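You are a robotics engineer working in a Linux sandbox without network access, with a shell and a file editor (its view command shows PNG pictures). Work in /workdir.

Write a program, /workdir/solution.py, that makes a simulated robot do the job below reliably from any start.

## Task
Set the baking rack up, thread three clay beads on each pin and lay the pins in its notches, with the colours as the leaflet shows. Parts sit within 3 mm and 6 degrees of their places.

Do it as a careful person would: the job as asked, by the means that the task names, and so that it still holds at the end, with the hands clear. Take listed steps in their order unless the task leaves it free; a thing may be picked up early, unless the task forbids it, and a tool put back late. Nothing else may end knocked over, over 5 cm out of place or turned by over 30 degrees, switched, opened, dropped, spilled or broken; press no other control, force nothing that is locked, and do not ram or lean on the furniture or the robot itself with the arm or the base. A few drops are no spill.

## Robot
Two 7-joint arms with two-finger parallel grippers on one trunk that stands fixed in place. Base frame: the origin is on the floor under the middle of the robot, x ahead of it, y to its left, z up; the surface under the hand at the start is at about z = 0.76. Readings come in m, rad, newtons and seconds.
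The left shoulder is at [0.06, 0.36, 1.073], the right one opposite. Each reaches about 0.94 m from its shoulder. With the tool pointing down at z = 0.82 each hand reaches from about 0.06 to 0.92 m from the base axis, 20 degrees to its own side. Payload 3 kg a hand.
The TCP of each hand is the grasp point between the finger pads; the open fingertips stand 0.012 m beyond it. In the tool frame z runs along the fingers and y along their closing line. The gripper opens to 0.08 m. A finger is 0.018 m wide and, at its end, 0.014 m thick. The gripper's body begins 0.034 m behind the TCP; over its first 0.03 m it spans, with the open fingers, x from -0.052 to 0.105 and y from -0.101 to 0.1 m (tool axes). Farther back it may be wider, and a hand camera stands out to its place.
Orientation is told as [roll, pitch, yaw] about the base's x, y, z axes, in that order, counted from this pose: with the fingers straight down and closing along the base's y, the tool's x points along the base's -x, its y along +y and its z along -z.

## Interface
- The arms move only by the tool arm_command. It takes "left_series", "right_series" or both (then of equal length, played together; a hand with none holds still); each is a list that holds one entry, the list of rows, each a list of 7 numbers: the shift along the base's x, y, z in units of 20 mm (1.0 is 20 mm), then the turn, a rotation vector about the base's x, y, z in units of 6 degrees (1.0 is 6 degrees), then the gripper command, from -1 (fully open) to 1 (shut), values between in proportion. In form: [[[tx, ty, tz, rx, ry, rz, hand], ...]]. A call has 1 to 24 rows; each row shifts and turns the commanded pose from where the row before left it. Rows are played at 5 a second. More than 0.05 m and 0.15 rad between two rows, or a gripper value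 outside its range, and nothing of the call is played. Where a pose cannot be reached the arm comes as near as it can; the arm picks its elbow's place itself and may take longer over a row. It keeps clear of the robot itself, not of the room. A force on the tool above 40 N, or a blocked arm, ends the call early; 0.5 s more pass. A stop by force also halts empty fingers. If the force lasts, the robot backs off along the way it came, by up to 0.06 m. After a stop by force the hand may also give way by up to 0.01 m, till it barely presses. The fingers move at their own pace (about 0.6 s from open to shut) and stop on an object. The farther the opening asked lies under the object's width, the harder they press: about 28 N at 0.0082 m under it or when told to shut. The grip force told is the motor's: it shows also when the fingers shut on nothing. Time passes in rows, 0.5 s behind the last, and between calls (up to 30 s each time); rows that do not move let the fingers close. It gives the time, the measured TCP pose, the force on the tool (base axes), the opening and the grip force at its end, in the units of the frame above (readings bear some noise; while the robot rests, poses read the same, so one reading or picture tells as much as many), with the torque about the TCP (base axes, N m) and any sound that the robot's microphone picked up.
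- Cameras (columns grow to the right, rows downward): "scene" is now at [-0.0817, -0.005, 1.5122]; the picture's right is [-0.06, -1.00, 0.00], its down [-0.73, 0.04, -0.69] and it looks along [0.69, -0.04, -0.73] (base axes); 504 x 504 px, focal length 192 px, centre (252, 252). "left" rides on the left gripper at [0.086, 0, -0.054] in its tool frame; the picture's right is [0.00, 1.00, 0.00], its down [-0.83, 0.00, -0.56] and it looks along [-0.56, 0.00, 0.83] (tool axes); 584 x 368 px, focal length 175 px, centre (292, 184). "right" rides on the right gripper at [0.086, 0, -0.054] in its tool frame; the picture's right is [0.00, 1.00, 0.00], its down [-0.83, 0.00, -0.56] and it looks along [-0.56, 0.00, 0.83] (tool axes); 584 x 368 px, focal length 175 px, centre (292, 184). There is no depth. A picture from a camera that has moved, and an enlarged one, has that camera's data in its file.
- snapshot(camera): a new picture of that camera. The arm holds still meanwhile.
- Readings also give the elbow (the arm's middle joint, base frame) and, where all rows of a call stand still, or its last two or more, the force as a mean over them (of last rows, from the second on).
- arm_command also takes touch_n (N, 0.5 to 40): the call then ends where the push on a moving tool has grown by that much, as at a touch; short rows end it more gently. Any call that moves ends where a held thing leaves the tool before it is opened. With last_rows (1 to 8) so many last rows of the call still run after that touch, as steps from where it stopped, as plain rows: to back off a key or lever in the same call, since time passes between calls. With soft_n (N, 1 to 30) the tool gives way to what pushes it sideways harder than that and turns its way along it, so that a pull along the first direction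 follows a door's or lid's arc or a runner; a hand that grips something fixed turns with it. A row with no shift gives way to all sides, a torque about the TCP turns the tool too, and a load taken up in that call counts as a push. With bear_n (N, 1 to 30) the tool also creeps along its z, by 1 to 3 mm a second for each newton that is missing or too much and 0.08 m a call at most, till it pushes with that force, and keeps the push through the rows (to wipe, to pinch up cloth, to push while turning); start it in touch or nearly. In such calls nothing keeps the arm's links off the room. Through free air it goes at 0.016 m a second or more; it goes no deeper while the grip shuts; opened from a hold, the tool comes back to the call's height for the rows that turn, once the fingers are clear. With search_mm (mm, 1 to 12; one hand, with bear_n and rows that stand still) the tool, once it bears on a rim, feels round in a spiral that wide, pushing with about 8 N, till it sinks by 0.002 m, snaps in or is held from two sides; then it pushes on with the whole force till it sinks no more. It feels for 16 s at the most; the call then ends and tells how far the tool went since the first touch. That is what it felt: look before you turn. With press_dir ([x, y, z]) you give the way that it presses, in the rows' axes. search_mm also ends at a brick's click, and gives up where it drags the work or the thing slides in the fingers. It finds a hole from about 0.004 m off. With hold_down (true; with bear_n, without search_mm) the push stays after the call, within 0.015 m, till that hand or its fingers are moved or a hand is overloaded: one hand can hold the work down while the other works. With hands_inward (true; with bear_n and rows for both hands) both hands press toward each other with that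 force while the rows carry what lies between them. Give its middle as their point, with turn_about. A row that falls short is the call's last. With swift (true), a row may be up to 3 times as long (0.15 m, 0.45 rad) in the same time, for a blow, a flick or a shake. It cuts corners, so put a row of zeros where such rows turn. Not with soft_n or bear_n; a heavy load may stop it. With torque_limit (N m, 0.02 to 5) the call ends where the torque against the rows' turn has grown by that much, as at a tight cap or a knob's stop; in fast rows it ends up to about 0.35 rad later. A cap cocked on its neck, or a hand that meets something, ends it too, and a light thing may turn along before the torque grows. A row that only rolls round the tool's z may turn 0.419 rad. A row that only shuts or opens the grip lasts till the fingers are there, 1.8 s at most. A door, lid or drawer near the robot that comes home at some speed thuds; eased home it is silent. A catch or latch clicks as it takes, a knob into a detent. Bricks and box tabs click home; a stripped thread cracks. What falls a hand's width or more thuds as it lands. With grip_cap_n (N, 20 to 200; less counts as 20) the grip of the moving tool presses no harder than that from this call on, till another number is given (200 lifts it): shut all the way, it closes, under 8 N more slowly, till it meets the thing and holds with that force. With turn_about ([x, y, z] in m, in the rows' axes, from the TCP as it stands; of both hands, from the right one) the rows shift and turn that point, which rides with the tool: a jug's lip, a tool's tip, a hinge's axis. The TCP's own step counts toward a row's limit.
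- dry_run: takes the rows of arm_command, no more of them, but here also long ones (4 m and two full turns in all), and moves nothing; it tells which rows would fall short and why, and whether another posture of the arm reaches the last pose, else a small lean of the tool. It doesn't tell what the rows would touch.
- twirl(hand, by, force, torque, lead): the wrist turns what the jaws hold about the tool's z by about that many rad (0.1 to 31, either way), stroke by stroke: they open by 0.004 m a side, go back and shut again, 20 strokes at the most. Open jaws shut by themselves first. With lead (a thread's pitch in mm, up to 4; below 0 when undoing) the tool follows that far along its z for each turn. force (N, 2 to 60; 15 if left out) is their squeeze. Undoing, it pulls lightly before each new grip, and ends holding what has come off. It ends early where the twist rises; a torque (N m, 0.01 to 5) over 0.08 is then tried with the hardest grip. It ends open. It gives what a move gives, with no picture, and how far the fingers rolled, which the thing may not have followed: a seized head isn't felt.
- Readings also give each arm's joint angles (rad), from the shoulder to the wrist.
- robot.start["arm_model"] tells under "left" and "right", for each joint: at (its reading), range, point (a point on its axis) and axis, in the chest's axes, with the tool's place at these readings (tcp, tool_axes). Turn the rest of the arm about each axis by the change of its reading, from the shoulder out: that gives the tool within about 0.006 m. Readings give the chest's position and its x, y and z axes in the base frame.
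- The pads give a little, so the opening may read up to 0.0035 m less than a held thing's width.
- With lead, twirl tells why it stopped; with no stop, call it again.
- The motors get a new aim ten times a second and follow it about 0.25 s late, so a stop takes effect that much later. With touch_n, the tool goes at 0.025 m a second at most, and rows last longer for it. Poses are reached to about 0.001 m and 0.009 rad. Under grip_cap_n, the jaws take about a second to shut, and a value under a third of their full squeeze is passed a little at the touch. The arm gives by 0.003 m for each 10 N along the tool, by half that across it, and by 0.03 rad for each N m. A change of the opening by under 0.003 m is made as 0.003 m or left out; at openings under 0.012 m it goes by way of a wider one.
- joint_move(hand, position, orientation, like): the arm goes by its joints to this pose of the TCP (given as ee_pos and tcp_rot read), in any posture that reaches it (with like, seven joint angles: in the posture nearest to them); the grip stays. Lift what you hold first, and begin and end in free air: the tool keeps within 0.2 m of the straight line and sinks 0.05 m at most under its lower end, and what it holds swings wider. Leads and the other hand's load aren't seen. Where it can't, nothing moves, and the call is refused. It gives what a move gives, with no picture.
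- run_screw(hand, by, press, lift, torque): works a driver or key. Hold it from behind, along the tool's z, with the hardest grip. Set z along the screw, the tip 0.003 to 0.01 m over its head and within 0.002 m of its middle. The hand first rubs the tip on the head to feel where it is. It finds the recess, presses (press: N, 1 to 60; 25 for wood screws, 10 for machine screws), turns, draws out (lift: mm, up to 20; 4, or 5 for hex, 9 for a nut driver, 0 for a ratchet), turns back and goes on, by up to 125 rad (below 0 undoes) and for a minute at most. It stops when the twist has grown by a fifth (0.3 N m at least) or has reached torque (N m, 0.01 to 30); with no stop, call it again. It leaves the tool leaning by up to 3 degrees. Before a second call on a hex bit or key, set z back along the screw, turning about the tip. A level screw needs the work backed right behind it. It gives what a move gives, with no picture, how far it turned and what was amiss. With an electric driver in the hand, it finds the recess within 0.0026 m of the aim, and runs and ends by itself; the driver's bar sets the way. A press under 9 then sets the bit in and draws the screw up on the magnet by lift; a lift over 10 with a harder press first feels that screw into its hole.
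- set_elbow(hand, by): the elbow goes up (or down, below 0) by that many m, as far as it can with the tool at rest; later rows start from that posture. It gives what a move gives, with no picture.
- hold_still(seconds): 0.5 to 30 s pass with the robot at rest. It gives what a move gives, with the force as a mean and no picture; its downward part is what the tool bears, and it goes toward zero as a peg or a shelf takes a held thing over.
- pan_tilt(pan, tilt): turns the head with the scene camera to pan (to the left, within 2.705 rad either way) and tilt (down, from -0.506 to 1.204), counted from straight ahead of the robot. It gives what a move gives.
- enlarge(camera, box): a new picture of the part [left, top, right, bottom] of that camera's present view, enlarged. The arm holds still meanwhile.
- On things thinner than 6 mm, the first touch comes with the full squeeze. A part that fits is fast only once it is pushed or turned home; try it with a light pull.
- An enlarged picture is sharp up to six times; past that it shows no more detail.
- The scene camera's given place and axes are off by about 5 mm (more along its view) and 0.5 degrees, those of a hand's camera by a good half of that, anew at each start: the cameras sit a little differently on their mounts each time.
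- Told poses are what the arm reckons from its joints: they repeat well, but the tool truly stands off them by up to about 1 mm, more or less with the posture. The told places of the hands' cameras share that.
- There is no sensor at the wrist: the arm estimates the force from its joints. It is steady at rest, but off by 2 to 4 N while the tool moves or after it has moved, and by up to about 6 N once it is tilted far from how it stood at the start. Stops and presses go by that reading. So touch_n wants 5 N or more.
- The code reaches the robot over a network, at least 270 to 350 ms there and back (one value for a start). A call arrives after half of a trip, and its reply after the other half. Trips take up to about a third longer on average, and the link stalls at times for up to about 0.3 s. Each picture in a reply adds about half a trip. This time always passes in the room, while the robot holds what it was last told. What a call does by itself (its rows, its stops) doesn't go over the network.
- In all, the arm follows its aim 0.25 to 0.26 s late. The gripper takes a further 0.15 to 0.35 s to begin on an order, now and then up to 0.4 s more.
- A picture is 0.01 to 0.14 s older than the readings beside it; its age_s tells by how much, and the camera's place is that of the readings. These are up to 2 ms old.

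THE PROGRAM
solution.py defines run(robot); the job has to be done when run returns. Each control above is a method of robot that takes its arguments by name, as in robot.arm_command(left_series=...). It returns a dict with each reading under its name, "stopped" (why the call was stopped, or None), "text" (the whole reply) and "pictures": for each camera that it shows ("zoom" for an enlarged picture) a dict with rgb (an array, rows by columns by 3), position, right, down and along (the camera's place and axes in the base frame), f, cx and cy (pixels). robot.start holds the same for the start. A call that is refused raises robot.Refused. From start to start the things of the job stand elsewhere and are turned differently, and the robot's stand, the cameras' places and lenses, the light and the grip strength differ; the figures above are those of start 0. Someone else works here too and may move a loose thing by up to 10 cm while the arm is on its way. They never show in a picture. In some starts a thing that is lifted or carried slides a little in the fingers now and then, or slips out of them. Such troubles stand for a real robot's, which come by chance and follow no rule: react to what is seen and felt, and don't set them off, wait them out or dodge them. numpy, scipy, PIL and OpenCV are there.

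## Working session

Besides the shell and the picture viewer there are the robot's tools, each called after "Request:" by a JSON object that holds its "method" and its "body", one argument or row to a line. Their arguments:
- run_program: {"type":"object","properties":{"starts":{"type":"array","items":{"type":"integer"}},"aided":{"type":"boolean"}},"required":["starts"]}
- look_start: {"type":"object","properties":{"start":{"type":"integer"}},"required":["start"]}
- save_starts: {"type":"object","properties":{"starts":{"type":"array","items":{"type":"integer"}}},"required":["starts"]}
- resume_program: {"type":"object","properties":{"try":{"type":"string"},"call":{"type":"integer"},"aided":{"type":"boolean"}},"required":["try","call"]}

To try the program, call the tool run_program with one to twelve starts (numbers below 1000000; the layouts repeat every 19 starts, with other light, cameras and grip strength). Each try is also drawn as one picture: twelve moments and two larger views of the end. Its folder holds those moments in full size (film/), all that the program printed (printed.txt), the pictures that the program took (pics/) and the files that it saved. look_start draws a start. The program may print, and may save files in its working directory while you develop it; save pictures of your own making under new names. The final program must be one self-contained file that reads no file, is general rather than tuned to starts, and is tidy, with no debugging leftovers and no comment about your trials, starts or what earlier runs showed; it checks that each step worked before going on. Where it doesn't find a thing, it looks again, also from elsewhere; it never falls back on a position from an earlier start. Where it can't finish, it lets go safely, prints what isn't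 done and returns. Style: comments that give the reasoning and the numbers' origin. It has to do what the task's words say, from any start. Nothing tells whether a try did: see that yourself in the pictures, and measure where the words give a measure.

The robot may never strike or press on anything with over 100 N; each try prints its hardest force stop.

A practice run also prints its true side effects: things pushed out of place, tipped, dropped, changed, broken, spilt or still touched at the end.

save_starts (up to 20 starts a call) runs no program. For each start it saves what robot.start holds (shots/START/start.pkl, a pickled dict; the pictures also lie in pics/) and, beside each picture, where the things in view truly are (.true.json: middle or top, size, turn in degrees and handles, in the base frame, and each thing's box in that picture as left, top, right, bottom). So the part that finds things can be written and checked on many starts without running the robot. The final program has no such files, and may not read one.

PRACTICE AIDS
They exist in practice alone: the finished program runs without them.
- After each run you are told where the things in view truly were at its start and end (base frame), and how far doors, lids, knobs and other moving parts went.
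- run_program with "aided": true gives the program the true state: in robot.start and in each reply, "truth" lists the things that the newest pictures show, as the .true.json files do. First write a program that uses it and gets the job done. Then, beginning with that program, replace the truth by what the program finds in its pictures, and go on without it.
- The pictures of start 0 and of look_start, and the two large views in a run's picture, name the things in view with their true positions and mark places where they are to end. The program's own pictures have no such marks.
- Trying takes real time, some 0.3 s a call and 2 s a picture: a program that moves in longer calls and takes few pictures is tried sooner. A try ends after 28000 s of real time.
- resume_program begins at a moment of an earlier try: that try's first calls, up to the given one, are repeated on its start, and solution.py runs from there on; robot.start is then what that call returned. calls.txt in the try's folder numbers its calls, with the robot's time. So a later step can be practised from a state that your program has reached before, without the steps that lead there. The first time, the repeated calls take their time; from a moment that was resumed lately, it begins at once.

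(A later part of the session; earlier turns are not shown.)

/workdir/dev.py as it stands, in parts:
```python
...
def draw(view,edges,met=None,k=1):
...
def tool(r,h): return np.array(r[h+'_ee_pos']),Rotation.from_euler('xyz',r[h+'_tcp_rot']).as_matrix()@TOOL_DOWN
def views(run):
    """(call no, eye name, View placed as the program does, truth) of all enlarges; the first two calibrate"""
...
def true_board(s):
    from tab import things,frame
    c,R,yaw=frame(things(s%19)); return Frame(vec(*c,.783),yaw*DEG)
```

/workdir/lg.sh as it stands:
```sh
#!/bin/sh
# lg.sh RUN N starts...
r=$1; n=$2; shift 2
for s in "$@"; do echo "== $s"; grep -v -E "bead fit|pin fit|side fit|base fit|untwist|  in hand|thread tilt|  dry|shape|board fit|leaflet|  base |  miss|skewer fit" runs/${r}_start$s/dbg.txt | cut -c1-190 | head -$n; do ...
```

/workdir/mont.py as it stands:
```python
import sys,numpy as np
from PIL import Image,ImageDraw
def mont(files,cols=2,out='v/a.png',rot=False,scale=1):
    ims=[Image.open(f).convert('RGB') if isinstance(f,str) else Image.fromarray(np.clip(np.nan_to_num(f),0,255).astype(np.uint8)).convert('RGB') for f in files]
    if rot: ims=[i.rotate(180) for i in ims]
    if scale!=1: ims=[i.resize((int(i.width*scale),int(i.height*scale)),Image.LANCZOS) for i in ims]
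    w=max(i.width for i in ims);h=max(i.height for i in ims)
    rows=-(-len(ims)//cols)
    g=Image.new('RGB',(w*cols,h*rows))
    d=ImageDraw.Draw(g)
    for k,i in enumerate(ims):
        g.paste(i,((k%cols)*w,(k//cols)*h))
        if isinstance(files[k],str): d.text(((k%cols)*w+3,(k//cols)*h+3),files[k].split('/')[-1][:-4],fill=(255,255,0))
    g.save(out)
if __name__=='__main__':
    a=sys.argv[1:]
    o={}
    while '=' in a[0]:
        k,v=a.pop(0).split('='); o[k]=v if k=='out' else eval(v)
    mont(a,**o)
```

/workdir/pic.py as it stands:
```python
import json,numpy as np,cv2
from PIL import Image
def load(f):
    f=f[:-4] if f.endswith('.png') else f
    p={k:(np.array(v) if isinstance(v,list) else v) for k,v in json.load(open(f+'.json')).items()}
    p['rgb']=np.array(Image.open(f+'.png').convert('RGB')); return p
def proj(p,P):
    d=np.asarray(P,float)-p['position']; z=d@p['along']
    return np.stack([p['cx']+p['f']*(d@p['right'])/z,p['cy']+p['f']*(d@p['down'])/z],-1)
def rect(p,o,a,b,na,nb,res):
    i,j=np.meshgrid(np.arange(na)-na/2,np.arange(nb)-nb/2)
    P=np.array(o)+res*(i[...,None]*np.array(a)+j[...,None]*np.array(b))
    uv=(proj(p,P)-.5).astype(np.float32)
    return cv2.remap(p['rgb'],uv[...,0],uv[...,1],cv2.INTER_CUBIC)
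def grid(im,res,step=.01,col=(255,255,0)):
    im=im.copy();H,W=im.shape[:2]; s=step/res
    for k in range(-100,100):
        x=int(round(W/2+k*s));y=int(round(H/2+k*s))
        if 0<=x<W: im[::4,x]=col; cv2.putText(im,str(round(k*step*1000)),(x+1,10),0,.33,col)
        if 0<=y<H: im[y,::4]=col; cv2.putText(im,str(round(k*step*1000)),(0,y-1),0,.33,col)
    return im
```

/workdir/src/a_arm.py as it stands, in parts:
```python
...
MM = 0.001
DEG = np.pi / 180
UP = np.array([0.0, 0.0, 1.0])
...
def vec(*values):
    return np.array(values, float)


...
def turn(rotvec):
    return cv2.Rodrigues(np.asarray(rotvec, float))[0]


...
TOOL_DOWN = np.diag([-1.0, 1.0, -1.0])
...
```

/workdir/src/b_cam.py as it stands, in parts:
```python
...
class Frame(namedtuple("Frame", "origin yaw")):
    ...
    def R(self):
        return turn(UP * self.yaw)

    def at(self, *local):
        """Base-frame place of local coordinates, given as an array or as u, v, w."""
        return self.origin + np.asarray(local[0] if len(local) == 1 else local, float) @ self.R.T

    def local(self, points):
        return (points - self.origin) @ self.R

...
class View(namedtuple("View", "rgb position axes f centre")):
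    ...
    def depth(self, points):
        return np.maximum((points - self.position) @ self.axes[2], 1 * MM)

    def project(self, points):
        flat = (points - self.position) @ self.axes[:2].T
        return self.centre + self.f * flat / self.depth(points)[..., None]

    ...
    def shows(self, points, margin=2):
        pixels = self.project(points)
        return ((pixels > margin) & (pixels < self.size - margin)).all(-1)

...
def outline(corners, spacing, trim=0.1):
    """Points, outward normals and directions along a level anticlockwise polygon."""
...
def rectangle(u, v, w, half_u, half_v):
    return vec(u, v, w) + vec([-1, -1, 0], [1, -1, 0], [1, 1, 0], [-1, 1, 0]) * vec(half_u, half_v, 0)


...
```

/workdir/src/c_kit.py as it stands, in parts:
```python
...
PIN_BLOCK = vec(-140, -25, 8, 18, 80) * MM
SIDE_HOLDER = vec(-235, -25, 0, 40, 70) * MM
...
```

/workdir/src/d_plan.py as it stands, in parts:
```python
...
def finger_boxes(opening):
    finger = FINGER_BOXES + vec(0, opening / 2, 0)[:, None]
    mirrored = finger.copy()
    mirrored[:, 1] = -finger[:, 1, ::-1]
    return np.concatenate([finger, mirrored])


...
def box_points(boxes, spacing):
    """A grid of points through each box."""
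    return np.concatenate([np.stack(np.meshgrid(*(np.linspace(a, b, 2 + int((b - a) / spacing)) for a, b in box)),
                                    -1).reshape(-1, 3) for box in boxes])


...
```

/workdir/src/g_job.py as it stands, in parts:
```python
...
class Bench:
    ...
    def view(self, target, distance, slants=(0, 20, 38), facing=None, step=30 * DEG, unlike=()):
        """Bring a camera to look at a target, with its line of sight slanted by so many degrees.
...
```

Request:
{"method": "run_program", "body": {
  "starts": [1,21,23,28,27,25],
  "aided": true
}}

```text
start 1: the program ran to its end; ended at 1665 s after 627 calls; force stops 0; side effects: none; picture: runs/030_start1/film.png
truly, at the start (base frame, m): notched rack side middle [0.635, 0.265, 0.797], turned -90.0 degrees; notched rack side middle [0.635, 0.225, 0.797], turned -90.0 degrees; bead pin middle [0.57, 0.15, 0.835], turned -90.0 degrees; clay bead middle [0.448, -0.086, 0.77], turned 68.0 degrees; clay bead middle [0.583, -0.247, 0.779], turned -13.0 degrees; clay bead middle [0.553, -0.056, 0.779], turned 36.0 degrees; bead pin middle [0.635, 0.15, 0.835], turned -90.0 degrees; clay bead middle [0.506, 0.018, 0.779], turned -9.0 degrees; clay bead middle [0.509, -0.236, 0.779], turned 46.0 degrees; clay bead middle [0.508, -0.068, 0.779], turned -38.0 degrees; bead pin middle [0.7, 0.15, 0.835], turned -90.0 degrees; clay bead middle [0.776, -0.299, 0.77], turned -49.0 degrees; clay bead middle [0.631, -0.224, 0.779], turned -76.0 degrees; clay bead middle [0.635, -0.113, 0.779], turned 73.0 degrees; bead board middle [0.62, 0.01, 0.775], turned -90.0 degrees; baking rack base middle [0.66, 0.01, 0.776], turned -90.0 degrees
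truly, at the end (base frame, m): notched rack side middle [0.637, 0.25, 0.807], turned -91.0 degrees; notched rack side middle [0.635, 0.225, 0.797], turned -90.0 degrees; bead pin middle [0.57, 0.15, 0.835], turned -90.0 degrees; clay bead middle [0.448, -0.086, 0.77], turned 68.0 degrees; clay bead middle [0.583, -0.247, 0.779], turned -13.0 degrees; clay bead middle [0.553, -0.056, 0.779], turned 36.0 degrees; bead pin middle [0.635, 0.15, 0.835], turned -90.0 degrees; clay bead middle [0.506, 0.018, 0.779], turned -9.0 degrees; clay bead middle [0.509, -0.236, 0.779], turned 46.0 degrees; clay bead middle [0.508, -0.068, 0.779], turned -38.0 degrees; bead pin middle [0.7, 0.15, 0.835], turned -90.0 degrees; clay bead middle [0.776, -0.299, 0.77], turned -49.0 degrees; clay bead middle [0.631, -0.224, 0.779], turned -76.0 degrees; clay bead middle [0.635, -0.113, 0.779], turned 73.0 degrees
truly, parts that move: cat's head turns from -20 (shut) to 20 (open) degrees: -0 at the start, -0 to -0 on the way, -0 at the end
FAILED 0 stuck

start 21: the program ran to its end; ended at 205 s after 131 calls; force stops 0; side effects: none; picture: runs/030_start21/film.png
truly, at the start (base frame, m): notched rack side middle [0.485, 0.615, 0.797], turned -90.0 degrees; notched rack side middle [0.485, 0.575, 0.797], turned -90.0 degrees; bead pin middle [0.42, 0.5, 0.835], turned -90.0 degrees; clay bead middle [0.362, 0.432, 0.779], turned 54.0 degrees; clay bead middle [0.422, 0.273, 0.779], turned 84.0 degrees; clay bead middle [0.306, 0.272, 0.77], turned 167.0 degrees; bead pin middle [0.485, 0.5, 0.835], turned -90.0 degrees; clay bead middle [0.361, 0.309, 0.779], turned 23.0 degrees; clay bead middle [0.5, 0.114, 0.779], turned -38.0 degrees; clay bead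 middle [0.59, 0.07, 0.779], turned 62.0 degrees; bead pin middle [0.55, 0.5, 0.835], turned -90.0 degrees; clay bead middle [0.544, 0.461, 0.779], turned 144.0 degrees; clay bead middle [0.445, 0.098, 0.779], turned -109.0 degrees; clay bead middle [0.497, 0.065, 0.779], turned 75.0 degrees; bead board middle [0.47, 0.36, 0.775], turned -90.0 degrees; baking rack base middle [0.51, 0.36, 0.776], turned -90.0 degrees
truly, at the end (base frame, m): notched rack side middle [0.51, 0.398, 0.797], turned -90.0 degrees; notched rack side middle [0.51, 0.321, 0.797], turned -90.0 degrees; bead pin middle [0.42, 0.5, 0.835], turned -90.0 degrees; clay bead middle [0.362, 0.432, 0.779], turned 54.0 degrees; clay bead middle [0.422, 0.273, 0.779], turned 84.0 degrees; clay bead middle [0.306, 0.272, 0.77], turned 167.0 degrees; bead pin middle [0.485, 0.5, 0.835], turned -90.0 degrees; clay bead middle [0.361, 0.309, 0.779], turned 23.0 degrees; clay bead middle [0.5, 0.114, 0.779], turned -38.0 degrees; clay bead middle [0.59, 0.07, 0.779], turned 62.0 degrees; bead pin middle [0.55, 0.5, 0.835], turned -90.0 degrees; clay bead middle [0.544, 0.461, 0.779], turned 144.0 degrees; clay bead middle [0.445, 0.098, 0.779], turned -109.0 degrees; clay bead middle [0.497, 0.065, 0.779], turned 75.0 degrees
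mounted 0 96.3
mounted 1 194.7

start 23: the program ran to its end; ended at 582 s after 281 calls; force stops 0; side effects: none; picture: runs/030_start23/film.png
truly, at the start (base frame, m): notched rack side middle [0.813, 0.127, 0.797], turned -135.0 degrees; notched rack side middle [0.785, 0.099, 0.797], turned -135.0 degrees; bead pin middle [0.686, 0.092, 0.835], turned -135.0 degrees; clay bead middle [0.528, -0.102, 0.779], turned 32.0 degrees; clay bead middle [0.558, -0.216, 0.779], turned -156.0 degrees; clay bead middle [0.481, -0.093, 0.779], turned 120.0 degrees; bead pin middle [0.732, 0.046, 0.835], turned -135.0 degrees; clay bead middle [0.455, -0.286, 0.779], turned 163.0 degrees; clay bead middle [0.451, -0.03, 0.779], turned 86.0 degrees; clay bead middle [0.479, -0.231, 0.779], turned 133.0 degrees; bead pin middle [0.778, 0.0, 0.835], turned -135.0 degrees; clay bead middle [0.339, -0.146, 0.779], turned 12.0 degrees; clay bead middle [0.504, -0.307, 0.779], turned 167.0 degrees; clay bead middle [0.472, 0.054, 0.77], turned -146.0 degrees; bead board middle [0.622, -0.042, 0.775], turned -135.0 degrees; burnt clay offcut middle [0.611, -0.506, 0.764], turned -83.0 degrees
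truly, at the end (base frame, m): notched rack side middle [0.678, -0.043, 0.797], turned -135.0 degrees; notched rack side middle [0.624, -0.098, 0.797], turned 45.0 degrees; bead pin middle [0.686, 0.092, 0.835], turned -135.0 degrees; clay bead middle [0.528, -0.102, 0.779], turned 32.0 degrees; clay bead middle [0.558, -0.216, 0.779], turned -156.0 degrees; clay bead middle [0.481, -0.093, 0.779], turned 120.0 degrees; bead pin middle [0.732, 0.046, 0.835], turned -135.0 degrees; clay bead middle [0.455, -0.286, 0.779], turned 163.0 degrees; clay bead middle [0.451, -0.03, 0.779], turned 86.0 degrees; clay bead middle [0.479, -0.231, 0.779], turned 133.0 degrees; bead pin middle [0.778, 0.0, 0.835], turned -135.0 degrees; clay bead middle [0.339, -0.146, 0.779], turned 12.0 degrees; clay bead middle [0.504, -0.307, 0.779], turned 167.0 degrees; clay bead middle [0.472, 0.054, 0.77], turned -146.0 degrees; kitchen scale tare button middle [0.445, -0.876, 0.929], slid to -0.0 (shut 0.0, open 0.002)
truly, parts that move: kitchen scale tare button slides from 0 (shut) to 2 (open) mm: -0 at the start, -0 to -0 on the way, -0 at the end
mounted 0 156.8
mounted 1 573.5

start 28: the program ran to its end; ended at 1906 s after 776 calls; force stops 0; side effects: none; picture: runs/030_start28/film.png
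truly, at the start (base frame, m): notched rack side middle [0.585, 0.665, 0.797], turned -90.0 degrees; notched rack side middle [0.585, 0.625, 0.797], turned -90.0 degrees; clay bead middle [0.568, 0.096, 0.77], turned 139.0 degrees; clay bead middle [0.407, 0.309, 0.77], turned 12.0 degrees; clay bead middle [0.474, 0.463, 0.779], turned 159.0 degrees; bead pin middle [0.585, 0.55, 0.835], turned -90.0 degrees; clay bead middle [0.655, 0.241, 0.779], turned 10.0 degrees; clay bead middle [0.67, 0.096, 0.77], turned 161.0 degrees; clay bead middle [0.471, 0.132, 0.779], turned -102.0 degrees; bead pin middle [0.65, 0.55, 0.835], turned -90.0 degrees; clay bead middle [0.454, 0.181, 0.779], turned 63.0 degrees; clay bead middle [0.766, 0.144, 0.77], turned 150.0 degrees; clay bead middle [0.408, 0.239, 0.77], turned 119.0 degrees
truly, at the end (base frame, m): notched rack side middle [0.61, 0.448, 0.797], turned 90.0 degrees; notched rack side middle [0.578, 0.3, 0.793], turned -89.0 degrees; bead pin middle [0.52, 0.55, 0.835], turned -90.0 degrees; clay bead middle [0.568, 0.096, 0.77], turned 139.0 degrees; clay bead middle [0.407, 0.309, 0.77], turned 12.0 degrees; clay bead middle [0.474, 0.463, 0.779], turned 159.0 degrees; bead pin middle [0.585, 0.55, 0.835], turned -90.0 degrees; clay bead middle [0.655, 0.241, 0.779], turned 10.0 degrees; clay bead middle [0.67, 0.096, 0.77], turned 161.0 degrees; clay bead middle [0.471, 0.132, 0.779], turned -102.0 degrees; bead pin middle [0.65, 0.55, 0.835], turned -90.0 degrees; clay bead middle [0.454, 0.181, 0.779], turned 63.0 degrees; clay bead middle [0.766, 0.144, 0.77], turned 150.0 degrees; clay bead middle [0.408, 0.239, 0.77], turned 119.0 degrees
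truly, parts that move: cat's head turns from -20 (shut) to 20 (open) degrees: -0 at the start, -0 to -0 on the way, -0 at the end
mounted 0 278.8
FAILED 1 stuck

start 27: the program ran to its end; ended at 388 s after 170 calls; force stops 0; side effects: none; picture: runs/030_start27/film.png
truly, at the start (base frame, m): notched rack side middle [0.848, 0.163, 0.797], turned -135.0 degrees; notched rack side middle [0.82, 0.135, 0.797], turned -135.0 degrees; bead pin middle [0.721, 0.127, 0.835], turned -135.0 degrees; clay bead middle [0.361, -0.172, 0.77], turned -56.0 degrees; clay bead middle [0.466, -0.027, 0.779], turned -16.0 degrees; clay bead middle [0.57, 0.016, 0.779], turned -90.0 degrees; bead pin middle [0.767, 0.081, 0.835], turned -135.0 degrees; clay bead middle [0.472, -0.231, 0.779], turned -66.0 degrees; clay bead middle [0.601, 0.132, 0.779], turned 136.0 degrees; clay bead middle [0.535, -0.213, 0.779], turned -9.0 degrees; bead pin middle [0.813, 0.035, 0.835], turned -135.0 degrees; clay bead middle [0.53, -0.293, 0.779], turned 2.0 degrees; clay bead middle [0.49, 0.088, 0.77], turned 24.0 degrees; clay bead middle [0.52, -0.149, 0.779], turned 72.0 degrees; bead rack leaflet middle [0.837, -0.218, 0.893], turned -138.0 degrees; baking rack base middle [0.686, -0.035, 0.776], turned -135.0 degrees
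truly, at the end (base frame, m): notched rack side middle [0.798, 0.101, 0.79], turned -135.0 degrees; notched rack side middle [0.82, 0.135, 0.797], turned -135.0 degrees; bead pin middle [0.721, 0.127, 0.835], turned -135.0 degrees; clay bead middle [0.361, -0.172, 0.77], turned -56.0 degrees; clay bead middle [0.466, -0.027, 0.779], turned -16.0 degrees; clay bead middle [0.57, 0.016, 0.779], turned -90.0 degrees; bead pin middle [0.767, 0.081, 0.835], turned -135.0 degrees; clay bead middle [0.472, -0.231, 0.779], turned -66.0 degrees; clay bead middle [0.601, 0.132, 0.779], turned 136.0 degrees; clay bead middle [0.535, -0.213, 0.779], turned -9.0 degrees; bead pin middle [0.813, 0.035, 0.835], turned -135.0 degrees; clay bead middle [0.53, -0.293, 0.779], turned 2.0 degrees; clay bead middle [0.49, 0.088, 0.77], turned 24.0 degrees; clay bead middle [0.52, -0.149, 0.779], turned 72.0 degrees; kitchen scale tare button middle [0.48, -0.841, 0.929], slid to -0.0 (shut 0.0, open 0.002)
truly, parts that move: kitchen scale tare button slides from 0 (shut) to 2 (open) mm: -0 at the start, -0 to -0 on the way, -0 at the end
FAILED 0 stuck

start 25: the program ran to its end; ended at 1820 s after 693 calls; force stops 0; side effects: none; picture: runs/030_start25/film.png
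truly, at the start (base frame, m): notched rack side middle [0.635, 0.265, 0.797], turned -90.0 degrees; notched rack side middle [0.635, 0.225, 0.797], turned -90.0 degrees; bead pin middle [0.57, 0.15, 0.835], turned -90.0 degrees; clay bead middle [0.476, 0.161, 0.779], turned 31.0 degrees; clay bead middle [0.574, -0.258, 0.779], turned 33.0 degrees; clay bead middle [0.672, -0.231, 0.779], turned 146.0 degrees; bead pin middle [0.635, 0.15, 0.835], turned -90.0 degrees; clay bead middle [0.596, -0.168, 0.779], turned 29.0 degrees; clay bead middle [0.785, -0.236, 0.77], turned 87.0 degrees; clay bead middle [0.57, -0.112, 0.779], turned -110.0 degrees; bead pin middle [0.7, 0.15, 0.835], turned -90.0 degrees; clay bead middle [0.508, -0.014, 0.779], turned -55.0 degrees; clay bead middle [0.691, -0.326, 0.77], turned -26.0 degrees; clay bead middle [0.484, -0.084, 0.779], turned -111.0 degrees; baking rack base middle [0.66, 0.01, 0.776], turned -90.0 degrees; bead board middle [0.62, 0.01, 0.775], turned -90.0 degrees
truly, at the end (base frame, m): notched rack side middle [0.66, 0.048, 0.797], turned -90.0 degrees; notched rack side middle [0.678, -0.119, 0.793], turned 90.0 degrees; bead pin middle [0.57, 0.15, 0.835], turned -90.0 degrees; clay bead middle [0.476, 0.161, 0.779], turned 31.0 degrees; clay bead middle [0.574, -0.258, 0.779], turned 33.0 degrees; clay bead middle [0.672, -0.231, 0.779], turned 146.0 degrees; bead pin middle [0.635, 0.15, 0.835], turned -90.0 degrees; clay bead middle [0.596, -0.168, 0.779], turned 29.0 degrees; clay bead middle [0.785, -0.236, 0.77], turned 87.0 degrees; clay bead middle [0.57, -0.112, 0.779], turned -110.0 degrees; bead pin middle [0.7, 0.15, 0.835], turned -90.0 degrees; clay bead middle [0.508, -0.014, 0.779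], turned -55.0 degrees; clay bead middle [0.691, -0.326, 0.77], turned -26.0 degrees; clay bead middle [0.484, -0.084, 0.779], turned -111.0 degrees
truly, parts that move: cat's head turns from -20 (shut) to 20 (open) degrees: -0 at the start, -0 to -0 on the way, -0 at the end
mounted 0 275.7
FAILED 1 stuck
```

```bash
cd /workdir; ./lg.sh 030 30 1 28 25 27 | grep -v "insert rim" | cut -c1-175
```

```text
== 1
  side 0 at [-2.2  1.8 -0.1] [ 0.1  0.9 -0.3]
side 0 0 left 0 0 [-38.   7.  20.]
DROP 3 16 call 68
TROUBLE the left hand's fingers are empty 150.7
TROUBLE a side of the rack is not to be found 911.8
TROUBLE a side of the rack is not to be found 1654.4
TRUTH [([-241.0, -21.0, 24.0], 0), ([-216.0, -23.0, 14.0], 0)]
== 28
  side 0 at [-0.7  0.9 -0.5] [0.1 0.1 0.1]
side 0 0 left 0 0 [-38.   8.  20.]
DROP 3 16 call 51
TROUBLE the left hand's fingers are empty 82.1
  loose side [-247.9  -23.4   24. ] [[-1.0, -0.01, 0.09], [0.0, -1.0, -0.01], [0.09, -0.01, 1.0]] []
push left 0 [  0. -35.   0.]
  loose side [-248.   -32.6   23.8] [[-1.0, 0.0, 0.1], [-0.0, -1.0, 0.01], [0.1, 0.01, 1.0]] []
side 0 0 left 35 35 [-39.  52.  20.]
  side 0 at [ 0.4  0.1 -0.5] [ 0.2 -0.4  0.1]
TRUTH [([-39.0, -0.0, 14.0], 0), ([-216.0, -25.0, 14.0], 0)]
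  side 1 at [-0.3  0.8 -0.1] [-0.1 -0.3 -0.1]
side 1 1 left 0 0 [39. 32. 20.]
DROP 3 17 call 175
TROUBLE the left hand's fingers are empty 329.6
  loose side [-184.9  -29.6    7.1] [[-0.16, 0.02, 0.99], [-0.09, -1.0, 0.0], [0.98, -0.09, 0.16]] [([-185.0, -30.0, 7.0], 80)]
push left -30 [ -4. -45.   0.]
  loose side [-182.6  -67.9   -2.2] [[0.4, 0.0, 0.92], [-0.0, -1.0, 0.0], [0.92, -0.0, -0.4]] [([-183.0, -69.0, -3.0], 112)]
edge grasp left -15 None
TROUBLE the fingers met something on their way down 463.2
  loose side [-182.9  -68.5   -1.9] [[0.39, -0.0, 0.92], [0.0, -1.0, -0.0], [0.92, 0.0, -0.39]] [([-183.0, -69.0, -3.0], 112)]
edge grasp left 30 None
TROUBLE the fingers met something on their way down 504.4
  loose side [-182.7  -68.4   -1.8] [[0.4, 0.0, 0.92], [-0.0, -1.0, 0.0], [0.92, -0.0, -0.4]] [([-183.0, -69.0, -3.0], 112)]
edge grasp left -15 None
TROUBLE the fingers met something on their way down 540.8
  loose side [-182.8  -68.5   -2.2] [[0.39, -0.0, 0.92], [0.0, -1.0, -0.0], [0.92, 0.0, -0.39]] [([-183.0, -69.0, -3.0], 112)]
edge grasp left 30 None
TROUBLE the fingers met something on their way down 579.3
  loose side [-182.8  -68.3   -2.1] [[0.4, -0.0, 0.92], [-0.0, -1.0, -0.0], [0.92, 0.0, -0.4]] [([-183.0, -69.0, -3.0], 112)]
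== 25
  side 0 at [-0.5  0.9 -1.2] [-0.4 -0.1 -0.2]
side 0 0 left 0 0 [-38.   8.  20.]
DROP 3 16 call 60
TROUBLE the left hand's fingers are empty 110.1
  side 0 at [-0.7  0.3 -1.2] [-0.3 -0.4 -0.2]
side 0 0 left 0 0 [-38.   8.  20.]
  side 0 at [ 1.4 -2.  -1.9] [-0.2 -0.3 -0.2]
side 0 0 right 0 0 [-38.   7.  20.]
  side 0 at [-0.3  1.1 -1. ] [ 0.1  0.2 -0.2]
TRUTH [([-39.0, 3.0, 14.0], 0), ([-216.0, -23.0, 14.0], 0)]
  side 1 at [-0.9  1.9 -0.8] [ 0.1 -0.2 -0. ]
side 1 1 left 0 0 [39. 32. 20.]
DROP 6 17 call 173
TROUBLE the left hand's fingers are empty 345.0
  loose side [-66.8 -15.3  -1.8] [[-0.48, 0.01, 0.88], [-0.0, -1.0, 0.01], [0.88, -0.0, 0.48]] [([-67.0, -14.0, -1.0], 61)]
push right -15 [ 0. 65.  0.]
  loose side [-72.8  43.9  -3.5] [[-0.39, 0.0, 0.92], [0.01, -1.0, 0.0], [0.92, 0.01, 0.39]] [([-73.0, 44.0, -3.0], 67)]
edge grasp left 0 None
STOP call 278 stopped in row 3 (left hand): the held thing left the tool; the commanded pose is now the 
TROUBLE the left hand stopped: stopped in row 3 (left hand): the held thing left the tool; the commanded pose is now the measured one 575.3
TROUBLE a side of the rack is not to be found 1808.8
TRUTH [([-39.0, 2.0, 14.0], 0), ([128.0, 21.0, 10.0], 0)]
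== 27
  side 0 at [0.4 0.  0.6] [ 0.1  1.1 -0.2]
side 0 0 left 0 0 [-39. -52.  20.]
DROP 4 16 call 54
TROUBLE the left hand's fingers are empty 93.2
  loose side [-175.1  -18.2    6.7] [[-0.2, -0.0, 0.98], [-0.03, -1.0, -0.01], [0.98, -0.03, 0.2]] [([-175.0, -18.0, 7.0], 79)]
TROUBLE no hand can get at the fallen side 304.6
  loose side [-174.9  -19.5    5.8] [[-0.19, -0.0, 0.98], [-0.03, -1.0, -0.01], [0.98, -0.03, 0.19]] [([-175.0, -18.0, 7.0], 79)]
TROUBLE no hand can get at the fallen side 368.9
TRUTH [([-175.0, -18.0, 7.0], 79), ([-215.0, -26.0, 14.0], 0)]
```

```bash
cd /workdir && cat > t_stop.py <<'EOF'
from dev import *
run=sys.argv[1]; st=int(run.split('start')[1]); B=true_board(st); a,b=map(float,sys.argv[2:4])
log=pickle.load(open(run+'/log.pkl','rb'))
for i,(n,kw,r) in enumerate(log):
    if n=='arm_command' and a<r['time_s']<b:
        h='left' if 'left_series' in kw else 'right'; p,R=tool(r,h)
        print(i,r['time_s'],h[0],(B.local(p)/MM).round(1),(B.R.T@R[:,2]).round(2),r[h+'_gripper_width'],np.round(B.R.T@r[h+'_wrist_force'],1),len(kw[h+'_series'][0]),(r['stopped'] or '')[:70])
EOF
python t_stop.py runs/030_start28 455 466; python t_stop.py runs/030_start28 498 506;  python t_stop.py runs/030_start25 565 600
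cat > t_up.py <<'EOF'
from dev import *
import dev; dev._quiet=True
ims=[]
for run,c,lo in (('runs/030_start25',(128,21,10),285),('runs/030_start1',(-241,-21,24),90)):
    B=true_board(int(run.split('start')[1])); c=B.at(vec(*c)*MM); n=0
    for s in views(run):
        if s.i>lo and s.view.shows(c[None],40)[0] and s.view.f/s.view.depth(c)<1500 and n<6:
            x,y=s.view.project(c).astype(int); im=np.pad(s.view.rgb,((150,150),(150,150),(0,0)))[y+50:y+250,x+30:x+270]; ims.append(im); n+=1
            print(run,s.i,(B.local(s.view.position)/MM).round(),round(s.view.f/s.view.depth(c)))
mont(ims,cols=4,scale=1.3)
EOF
python t_up.py
```

```text
246 459.3 l [-181.5 -121.5   41.2] [ 0.    0.26 -0.97] 0.0602 [ 0.1 -0.9  0.2] 24 
247 460.7 l [-181.4 -121.5   41.3] [ 0.    0.26 -0.97] 0.0602 [ 0.3 -0.8  0.3] 2 
248 463.2 l [-181.7 -122.5   18.1] [ 0.    0.26 -0.97] 0.0602 [ 0.5 -0.9 -0.5] 11 stopped in row 8 (left hand): the force on the tool changed by as much
249 464.6 l [-181.6 -122.4   18.4] [-0.    0.26 -0.97] 0.0602 [ 1.6 -1.4  0.8] 2 
263 499.2 l [-181.4 -121.9   42. ] [ 0.    0.5  -0.87] 0.0602 [-0.7 -0.7 -0.2] 2 
264 500.5 l [-182.4 -122.8   42.1] [-0.    0.5  -0.87] 0.0602 [ 0.4 -0.  -0.7] 2 
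265 501.8 l [-181.8 -122.2   42.3] [-0.01  0.5  -0.87] 0.0602 [ 0.2  0.4 -0.7] 2 
266 504.4 l [-182.3 -122.4   16.2] [-0.    0.5  -0.86] 0.0602 [ 0.7 -0.3 -0.2] 11 stopped in row 8 (left hand): the force on the tool changed by as much
267 505.7 l [-182.  -122.    16.3] [ 0.    0.51 -0.86] 0.0602 [ 0.6 -0.3 -0.4] 2 
272 565.1 l [-71.6  95.4  41.1] [ 0.01 -0.   -1.  ] 0.0603 [1.2 2.1 0.4] 2 
273 568.2 l [-71.5  95.7  -1.3] [ 0. -0. -1.] 0.0603 [ 0.7 -0.   4. ] 11 
274 569.4 l [-71.8  95.5  -1.4] [ 0. -0. -1.] 0.0599 [3.  0.8 3.4] 2 
275 570.6 l [-72.3  95.5  -1.4] [-0.  0. -1.] 0.0603 [ 0.6 -0.1  1.6] 2 
276 571.9 l [-72.1  95.4  -0.3] [-0.  0. -1.] 0.0603 [1.1 0.2 0.4] 2 
277 574.0 l [-71.9  96.1   1. ] [-0. -0. -1.] 0.0444 [ 0.9 -1.5  3.3] 2 
278 575.3 l [-71.1  98.6  17.7] [-0.01  0.01 -1.  ] 0.0181 [ 1.  -0.3 17.1] 7 stopped in row 3 (left hand): the held thing left the tool; the comman
280 585.0 l [ 88.4  -9.4 144.4] [-0.01  0.   -1.  ] 0.0041 [ 0.1  3.2 -2.3] 24 
281 587.8 l [129.6 -34.2  34.8] [-0.    0.02 -1.  ] 0.0044 [-2.3 -1.6 20.9] 10 
282 589.3 l [129.2 -35.1  34.9] [-0.    0.02 -1.  ] 0.0041 [-1.1  1.5  1.7] 12 stopped in row 3 (left hand): the force on the tool changed by as much
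283 591.0 l [128.6 -35.8  34.9] [-0.    0.01 -1.  ] 0.0596 [-0.3  1.8 -0.7] 2 
284 592.6 l [128.5 -35.8  74.5] [-0.    0.01 -1.  ] 0.0596 [-0.1  0.2  0.1] 4 
286 598.7 l [-395.6 -350.7  267.2] [ 0.01  0.   -1.  ] 0.0596 [-0.6  2.9 -1.2] 24 
runs/030_start25 295 [-151.  -38.  154.] 1197
runs/030_start25 430 [   2. -174.  219.] 1121
runs/030_start25 436 [290.  49. 270.] 938
runs/030_start25 442 [  45. -170.  269.] 872
runs/030_start25 445 [ 45.  52. 270.] 934
runs/030_start25 622 [ 289. -107.  220.] 1373
runs/030_start1 99 [-165.  -27.  262.] 1436
runs/030_start1 123 [-167. -179.  215.] 1223
runs/030_start1 161 [-199.   53.  261.] 1202
runs/030_start1 181 [-196. -167.  262.] 1255
runs/030_start1 239 [-353.   53.  216.] 1454
runs/030_start1 254 [-352. -167.  216.] 1445
```

View /workdir/v/a.png

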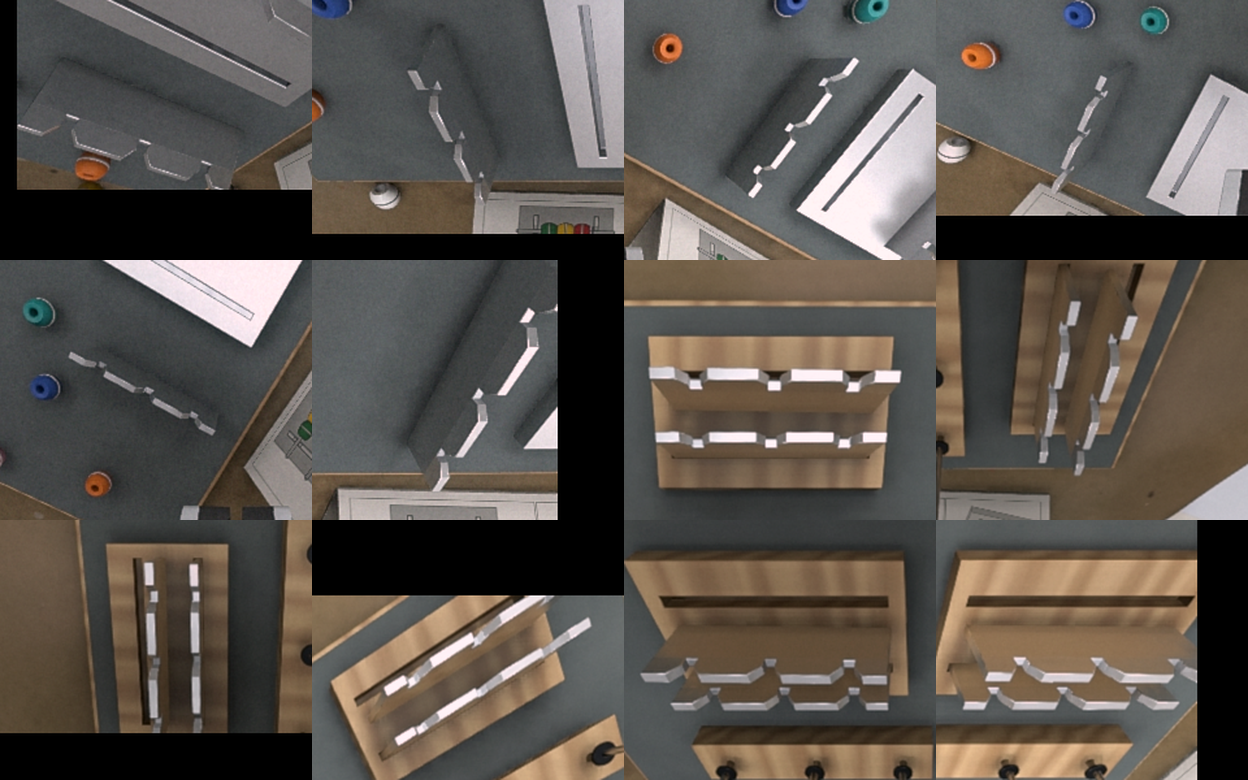

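```bash
cd /workdir && python - <<'EOF'
from dev import *
import dev; dev._quiet=True
run='runs/030_start28'; B=true_board(28); ims=[]
for s in views(run):
    if 232<s.i<246:
        f=np.concatenate([vec(-181.7,-122.5,14)*MM+box_points(finger_boxes(.06)[[0,2]],.004)@(turn(UP*np.pi/2)@turn(vec(0,-15*DEG,0))@TOOL_DOWN).T])
        f=f[f[:,2]<6*MM]
        ims.append(draw(s.view,[s.view.project(B.at(f)),s.view.project(B.at(outline(rectangle(*SIDE_HOLDER),.004)[0])),s.view.project(B.at(outline(rectangle(*PIN_BLOCK),.004)[0]))]))
mont(ims[-2:],cols=2)
EOF
```

```text
(no output)
```

View /workdir/v/a.png

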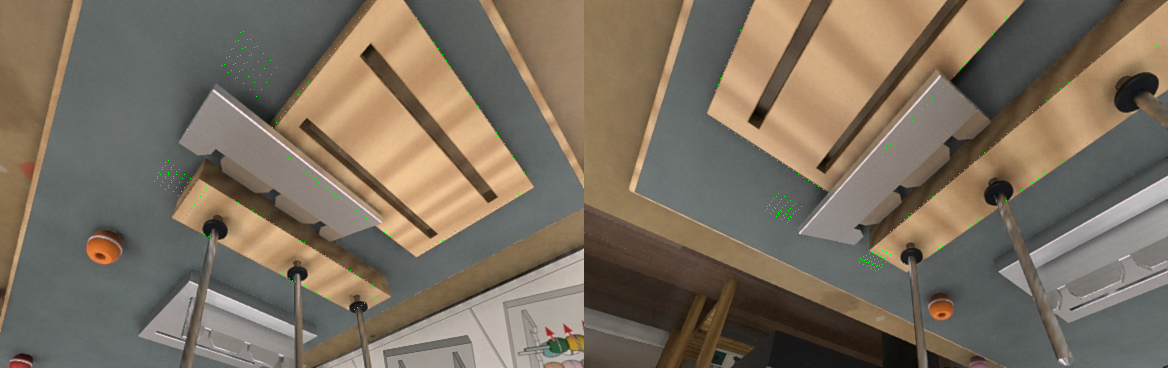

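```bash
cd /workdir && cat > solution.py <<'EOF'
import numpy as np
def run(robot):
    for k in range(3):
        r = robot.arm_command(left_series=[[[0,0,-0.2,0,0,0,-0.5]]*3], touch_n=8)
        print(r['left_ee_pos'], r['left_wrist_force'], r['left_wrist_torque'], r['left_elbow'], (r['stopped'] or '')[:40])
        if r['stopped']: break
    robot.snapshot(camera='left'); robot.pan_tilt(pan=0.9,tilt=0.8); robot.enlarge(camera='scene',box=[150,150,350,350])
EOF
grep -n -m1 "^247\|^ *247" runs/030_start28/calls.txt | cut -c1-200
```

```text
247:247 460.7 s arm_command
```

Request:
{"method": "resume_program", "body": {
  "try": "030_start28",
  "call": 248,
  "aided": true
}}

```text
start 28: the program ran to its end; ended at 468 s after 4 calls; force stops 0; side effects: bead board is still touched; picture: runs/031_start28/film.png
truly, at the start (base frame, m): notched rack side middle [0.585, 0.665, 0.797], turned -90.0 degrees; notched rack side middle [0.585, 0.625, 0.797], turned -90.0 degrees; clay bead middle [0.568, 0.096, 0.77], turned 139.0 degrees; clay bead middle [0.407, 0.309, 0.77], turned 12.0 degrees; clay bead middle [0.474, 0.463, 0.779], turned 159.0 degrees; bead pin middle [0.585, 0.55, 0.835], turned -90.0 degrees; clay bead middle [0.655, 0.241, 0.779], turned 10.0 degrees; clay bead middle [0.67, 0.096, 0.77], turned 161.0 degrees; clay bead middle [0.471, 0.132, 0.779], turned -102.0 degrees; bead pin middle [0.65, 0.55, 0.835], turned -90.0 degrees; clay bead middle [0.454, 0.181, 0.779], turned 63.0 degrees; clay bead middle [0.766, 0.144, 0.77], turned 150.0 degrees; clay bead middle [0.408, 0.239, 0.77], turned 119.0 degrees
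truly, at the end (base frame, m): notched rack side middle [0.61, 0.448, 0.797], turned 90.0 degrees; notched rack side middle [0.541, 0.592, 0.78], turned 90.0 degrees; bead pin middle [0.52, 0.55, 0.835], turned -90.0 degrees; clay bead middle [0.568, 0.096, 0.77], turned 139.0 degrees; clay bead middle [0.407, 0.309, 0.77], turned 12.0 degrees; clay bead middle [0.474, 0.463, 0.779], turned 159.0 degrees; bead pin middle [0.585, 0.55, 0.835], turned -90.0 degrees; clay bead middle [0.655, 0.241, 0.779], turned 10.0 degrees; clay bead middle [0.67, 0.096, 0.77], turned 161.0 degrees; clay bead middle [0.471, 0.132, 0.779], turned -102.0 degrees; bead pin middle [0.65, 0.55, 0.835], turned -90.0 degrees; clay bead middle [0.454, 0.181, 0.779], turned 64.0 degrees; clay bead middle [0.766, 0.144, 0.77], turned 150.0 degrees; clay bead middle [0.408, 0.239, 0.77], turned 119.0 degrees; bead board middle [0.57, 0.41, 0.775], turned -90.0 degrees; baking rack base middle [0.61, 0.41, 0.776], turned -90.0 degrees
[0.4876, 0.5918, 0.8011] [0.0, -0.3, -0.2] [0.02, -0.05, 0.34] [0.2039, 0.487, 1.3369] stopped in row 2 (left hand): the force
```

```bash
cd /workdir && ls runs/031_start28/pics | head; python mont.py cols=2 scale=1.3 $(ls runs/031_start28/pics/*left.png | tail -1) $(ls runs/031_start28/pics/*zoom*.png | tail -1)
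```

```text
292_left.json
292_left.png
294_zoom.json
294_zoom.png
```

View /workdir/v/a.png

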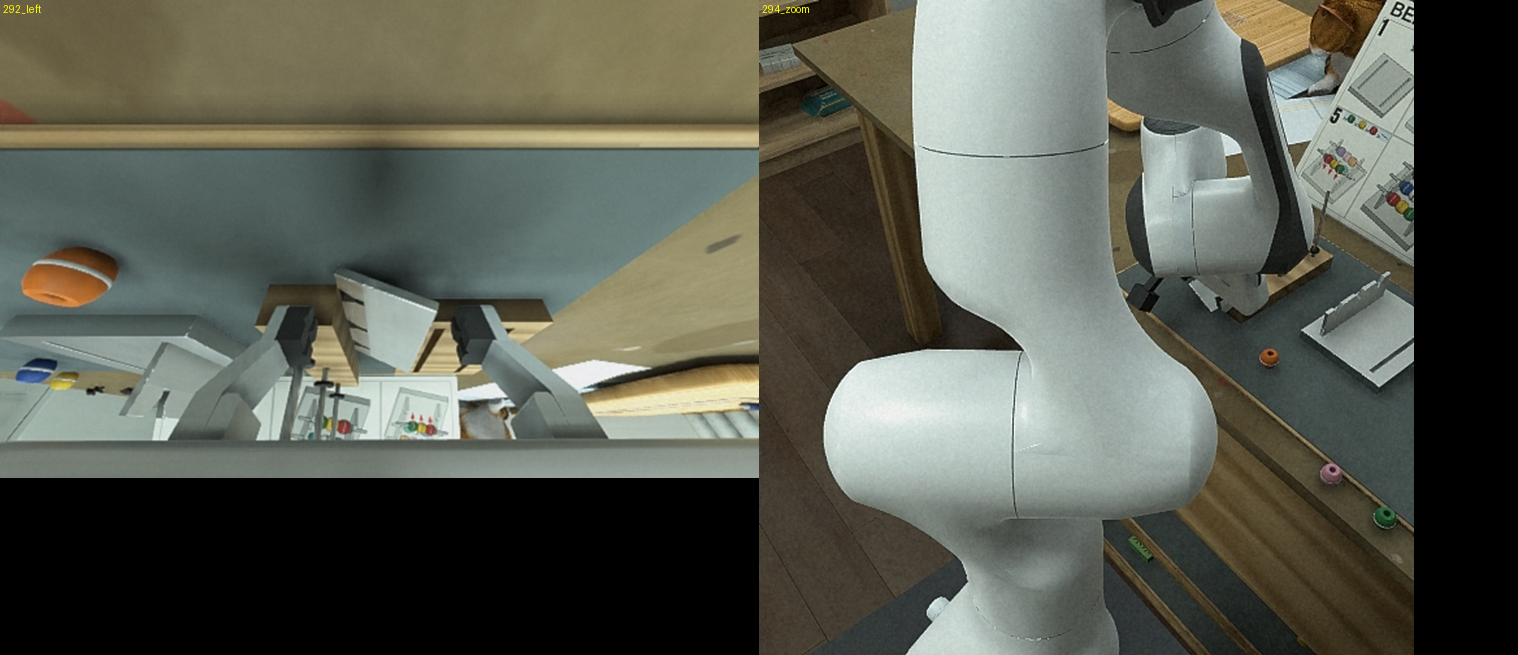

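```bash
cd /workdir && wc -l src/*.py && cat mk.sh && cat src/c_kit.py
```

```text
     7 src/0_dbg.py
   302 src/a_arm.py
   218 src/b_cam.py
    54 src/c_kit.py
   168 src/d_plan.py
    72 src/e_eye.py
   369 src/f_see.py
   429 src/g_job.py
   695 src/h_job.py
  2314 total
#!/bin/sh
cat src/[0a-h]_*.py "$@" rec.py > solution.py


# ---------------------------------------------------------------------------
# The kit
# ---------------------------------------------------------------------------

# Sizes as measured on the kit and on the leaflet's view from above.  Places are
# in the board's frame, whose origin is the middle of the base's top face as the
# kit is laid out.  The base itself is loose and has a frame of its own.
TOLERANCE = 3 * MM
DESK_HEIGHT = 0.76
DESK, MAT = -23 * MM, -14 * MM
# Boxes: middle u and v, top w, half sizes in u and v.
BOARD = vec(0, -40, -14, 300, 150) * MM
BASE = vec(0, 0, 0, 60, 72) * MM
PIN_BLOCK = vec(-140, -25, 8, 18, 80) * MM
SIDE_HOLDER = vec(-235, -25, 0, 40, 70) * MM
BOARD_RIM = 4.4 * MM                # bare wood round the mat

# The slot by the pins is filled first, so that the roomy one stays free for righting a side that has fallen.
SLOTS = -38.5 * MM, 38.5 * MM
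SLOT_HALF = vec(3.25, 60.9) * MM
SLOT_DEPTH = 10 * MM
SIDE_HALF = vec(2.5, 60, 24) * MM
# A side's middle as it stands in the holder, and in the base.
SIDE_HOMES = vec([-255, -25, 14], [-215, -25, 14]) * MM
SIDE_SEATS = np.array([(u, 0, SIDE_HALF[2] - SLOT_DEPTH) for u in SLOTS])
NOTCHES = vec(40, 0, -40) * MM      # far, middle, near: the leaflet's order
NOTCH_OUTLINE = vec([7.6, 24], [3.1, 16.5], [3.1, 10], [-3.1, 10], [-3.1, 16.5], [-7.6, 24]) * MM
# A side's outline (v, w), anticlockwise; the part from the fourth corner on stands out of a slot.
SIDE_OUTLINE = np.concatenate([vec([-60, -10], [-60, -24], [60, -24], [60, -10], [60, 24]) * MM,
                               *(NOTCH_OUTLINE + (v, 0) for v in NOTCHES), vec([-60, 24], [-60, -10]) * MM])
NOTCH_HEIGHT = 26.5 * MM            # of the axis of a pin that lies in a notch

PIN_LENGTH, PIN_RADIUS = 125 * MM, 2.5 * MM
PIN_FEET = vec([-140, 40, -10], [-140, -25, -10], [-140, -90, -10]) * MM
COLLAR_TOP = 29.5 * MM              # counted from the pin's foot

BEAD_RADIUS, BEAD_LENGTH = 11 * MM, 20 * MM
BEAD_SAG = 0.7 * MM                 # the hole is 1.4 mm wider than the pin
BEAD_PLACES = vec(-21, 0, 21) * MM  # along u, as the leaflet draws them
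# Outlines of the round parts as (height, radius); a pin's tip is at height 0.
BEAD_PROFILE = np.array([(s, 11.1 - 3.6 * abs(s / 10) ** 2.5) for s in np.linspace(-10, 10, 41)]) * MM
TIP_PROFILE = vec([0, 1.3], [-1.6, 2.5]) * MM
COLLAR_PROFILE = vec([0, 7.5], [-2.3, 7.5]) * MM
BAND_HALF = 1.1 * MM                # half the width of the stripe round a bead's waist

# The leaflet is a card folded like a tent.  Its frame has its origin in the
# middle of the view from above, which is drawn at a scale of 0.726.
LEAFLET_SLOPE = vec(0, np.cos(60 * DEG), np.sin(60 * DEG))
LEAFLET_SCALE = 0.726
LEAFLET_HOME = vec(112, 183, 35.5) * MM     # give or take 7 cm to the sides
LEAFLET_MIDDLE = vec(-127 * MM, 0, 0) + 87 * MM * LEAFLET_SLOPE
LEAFLET_HALF = vec(210, 153) * MM
```

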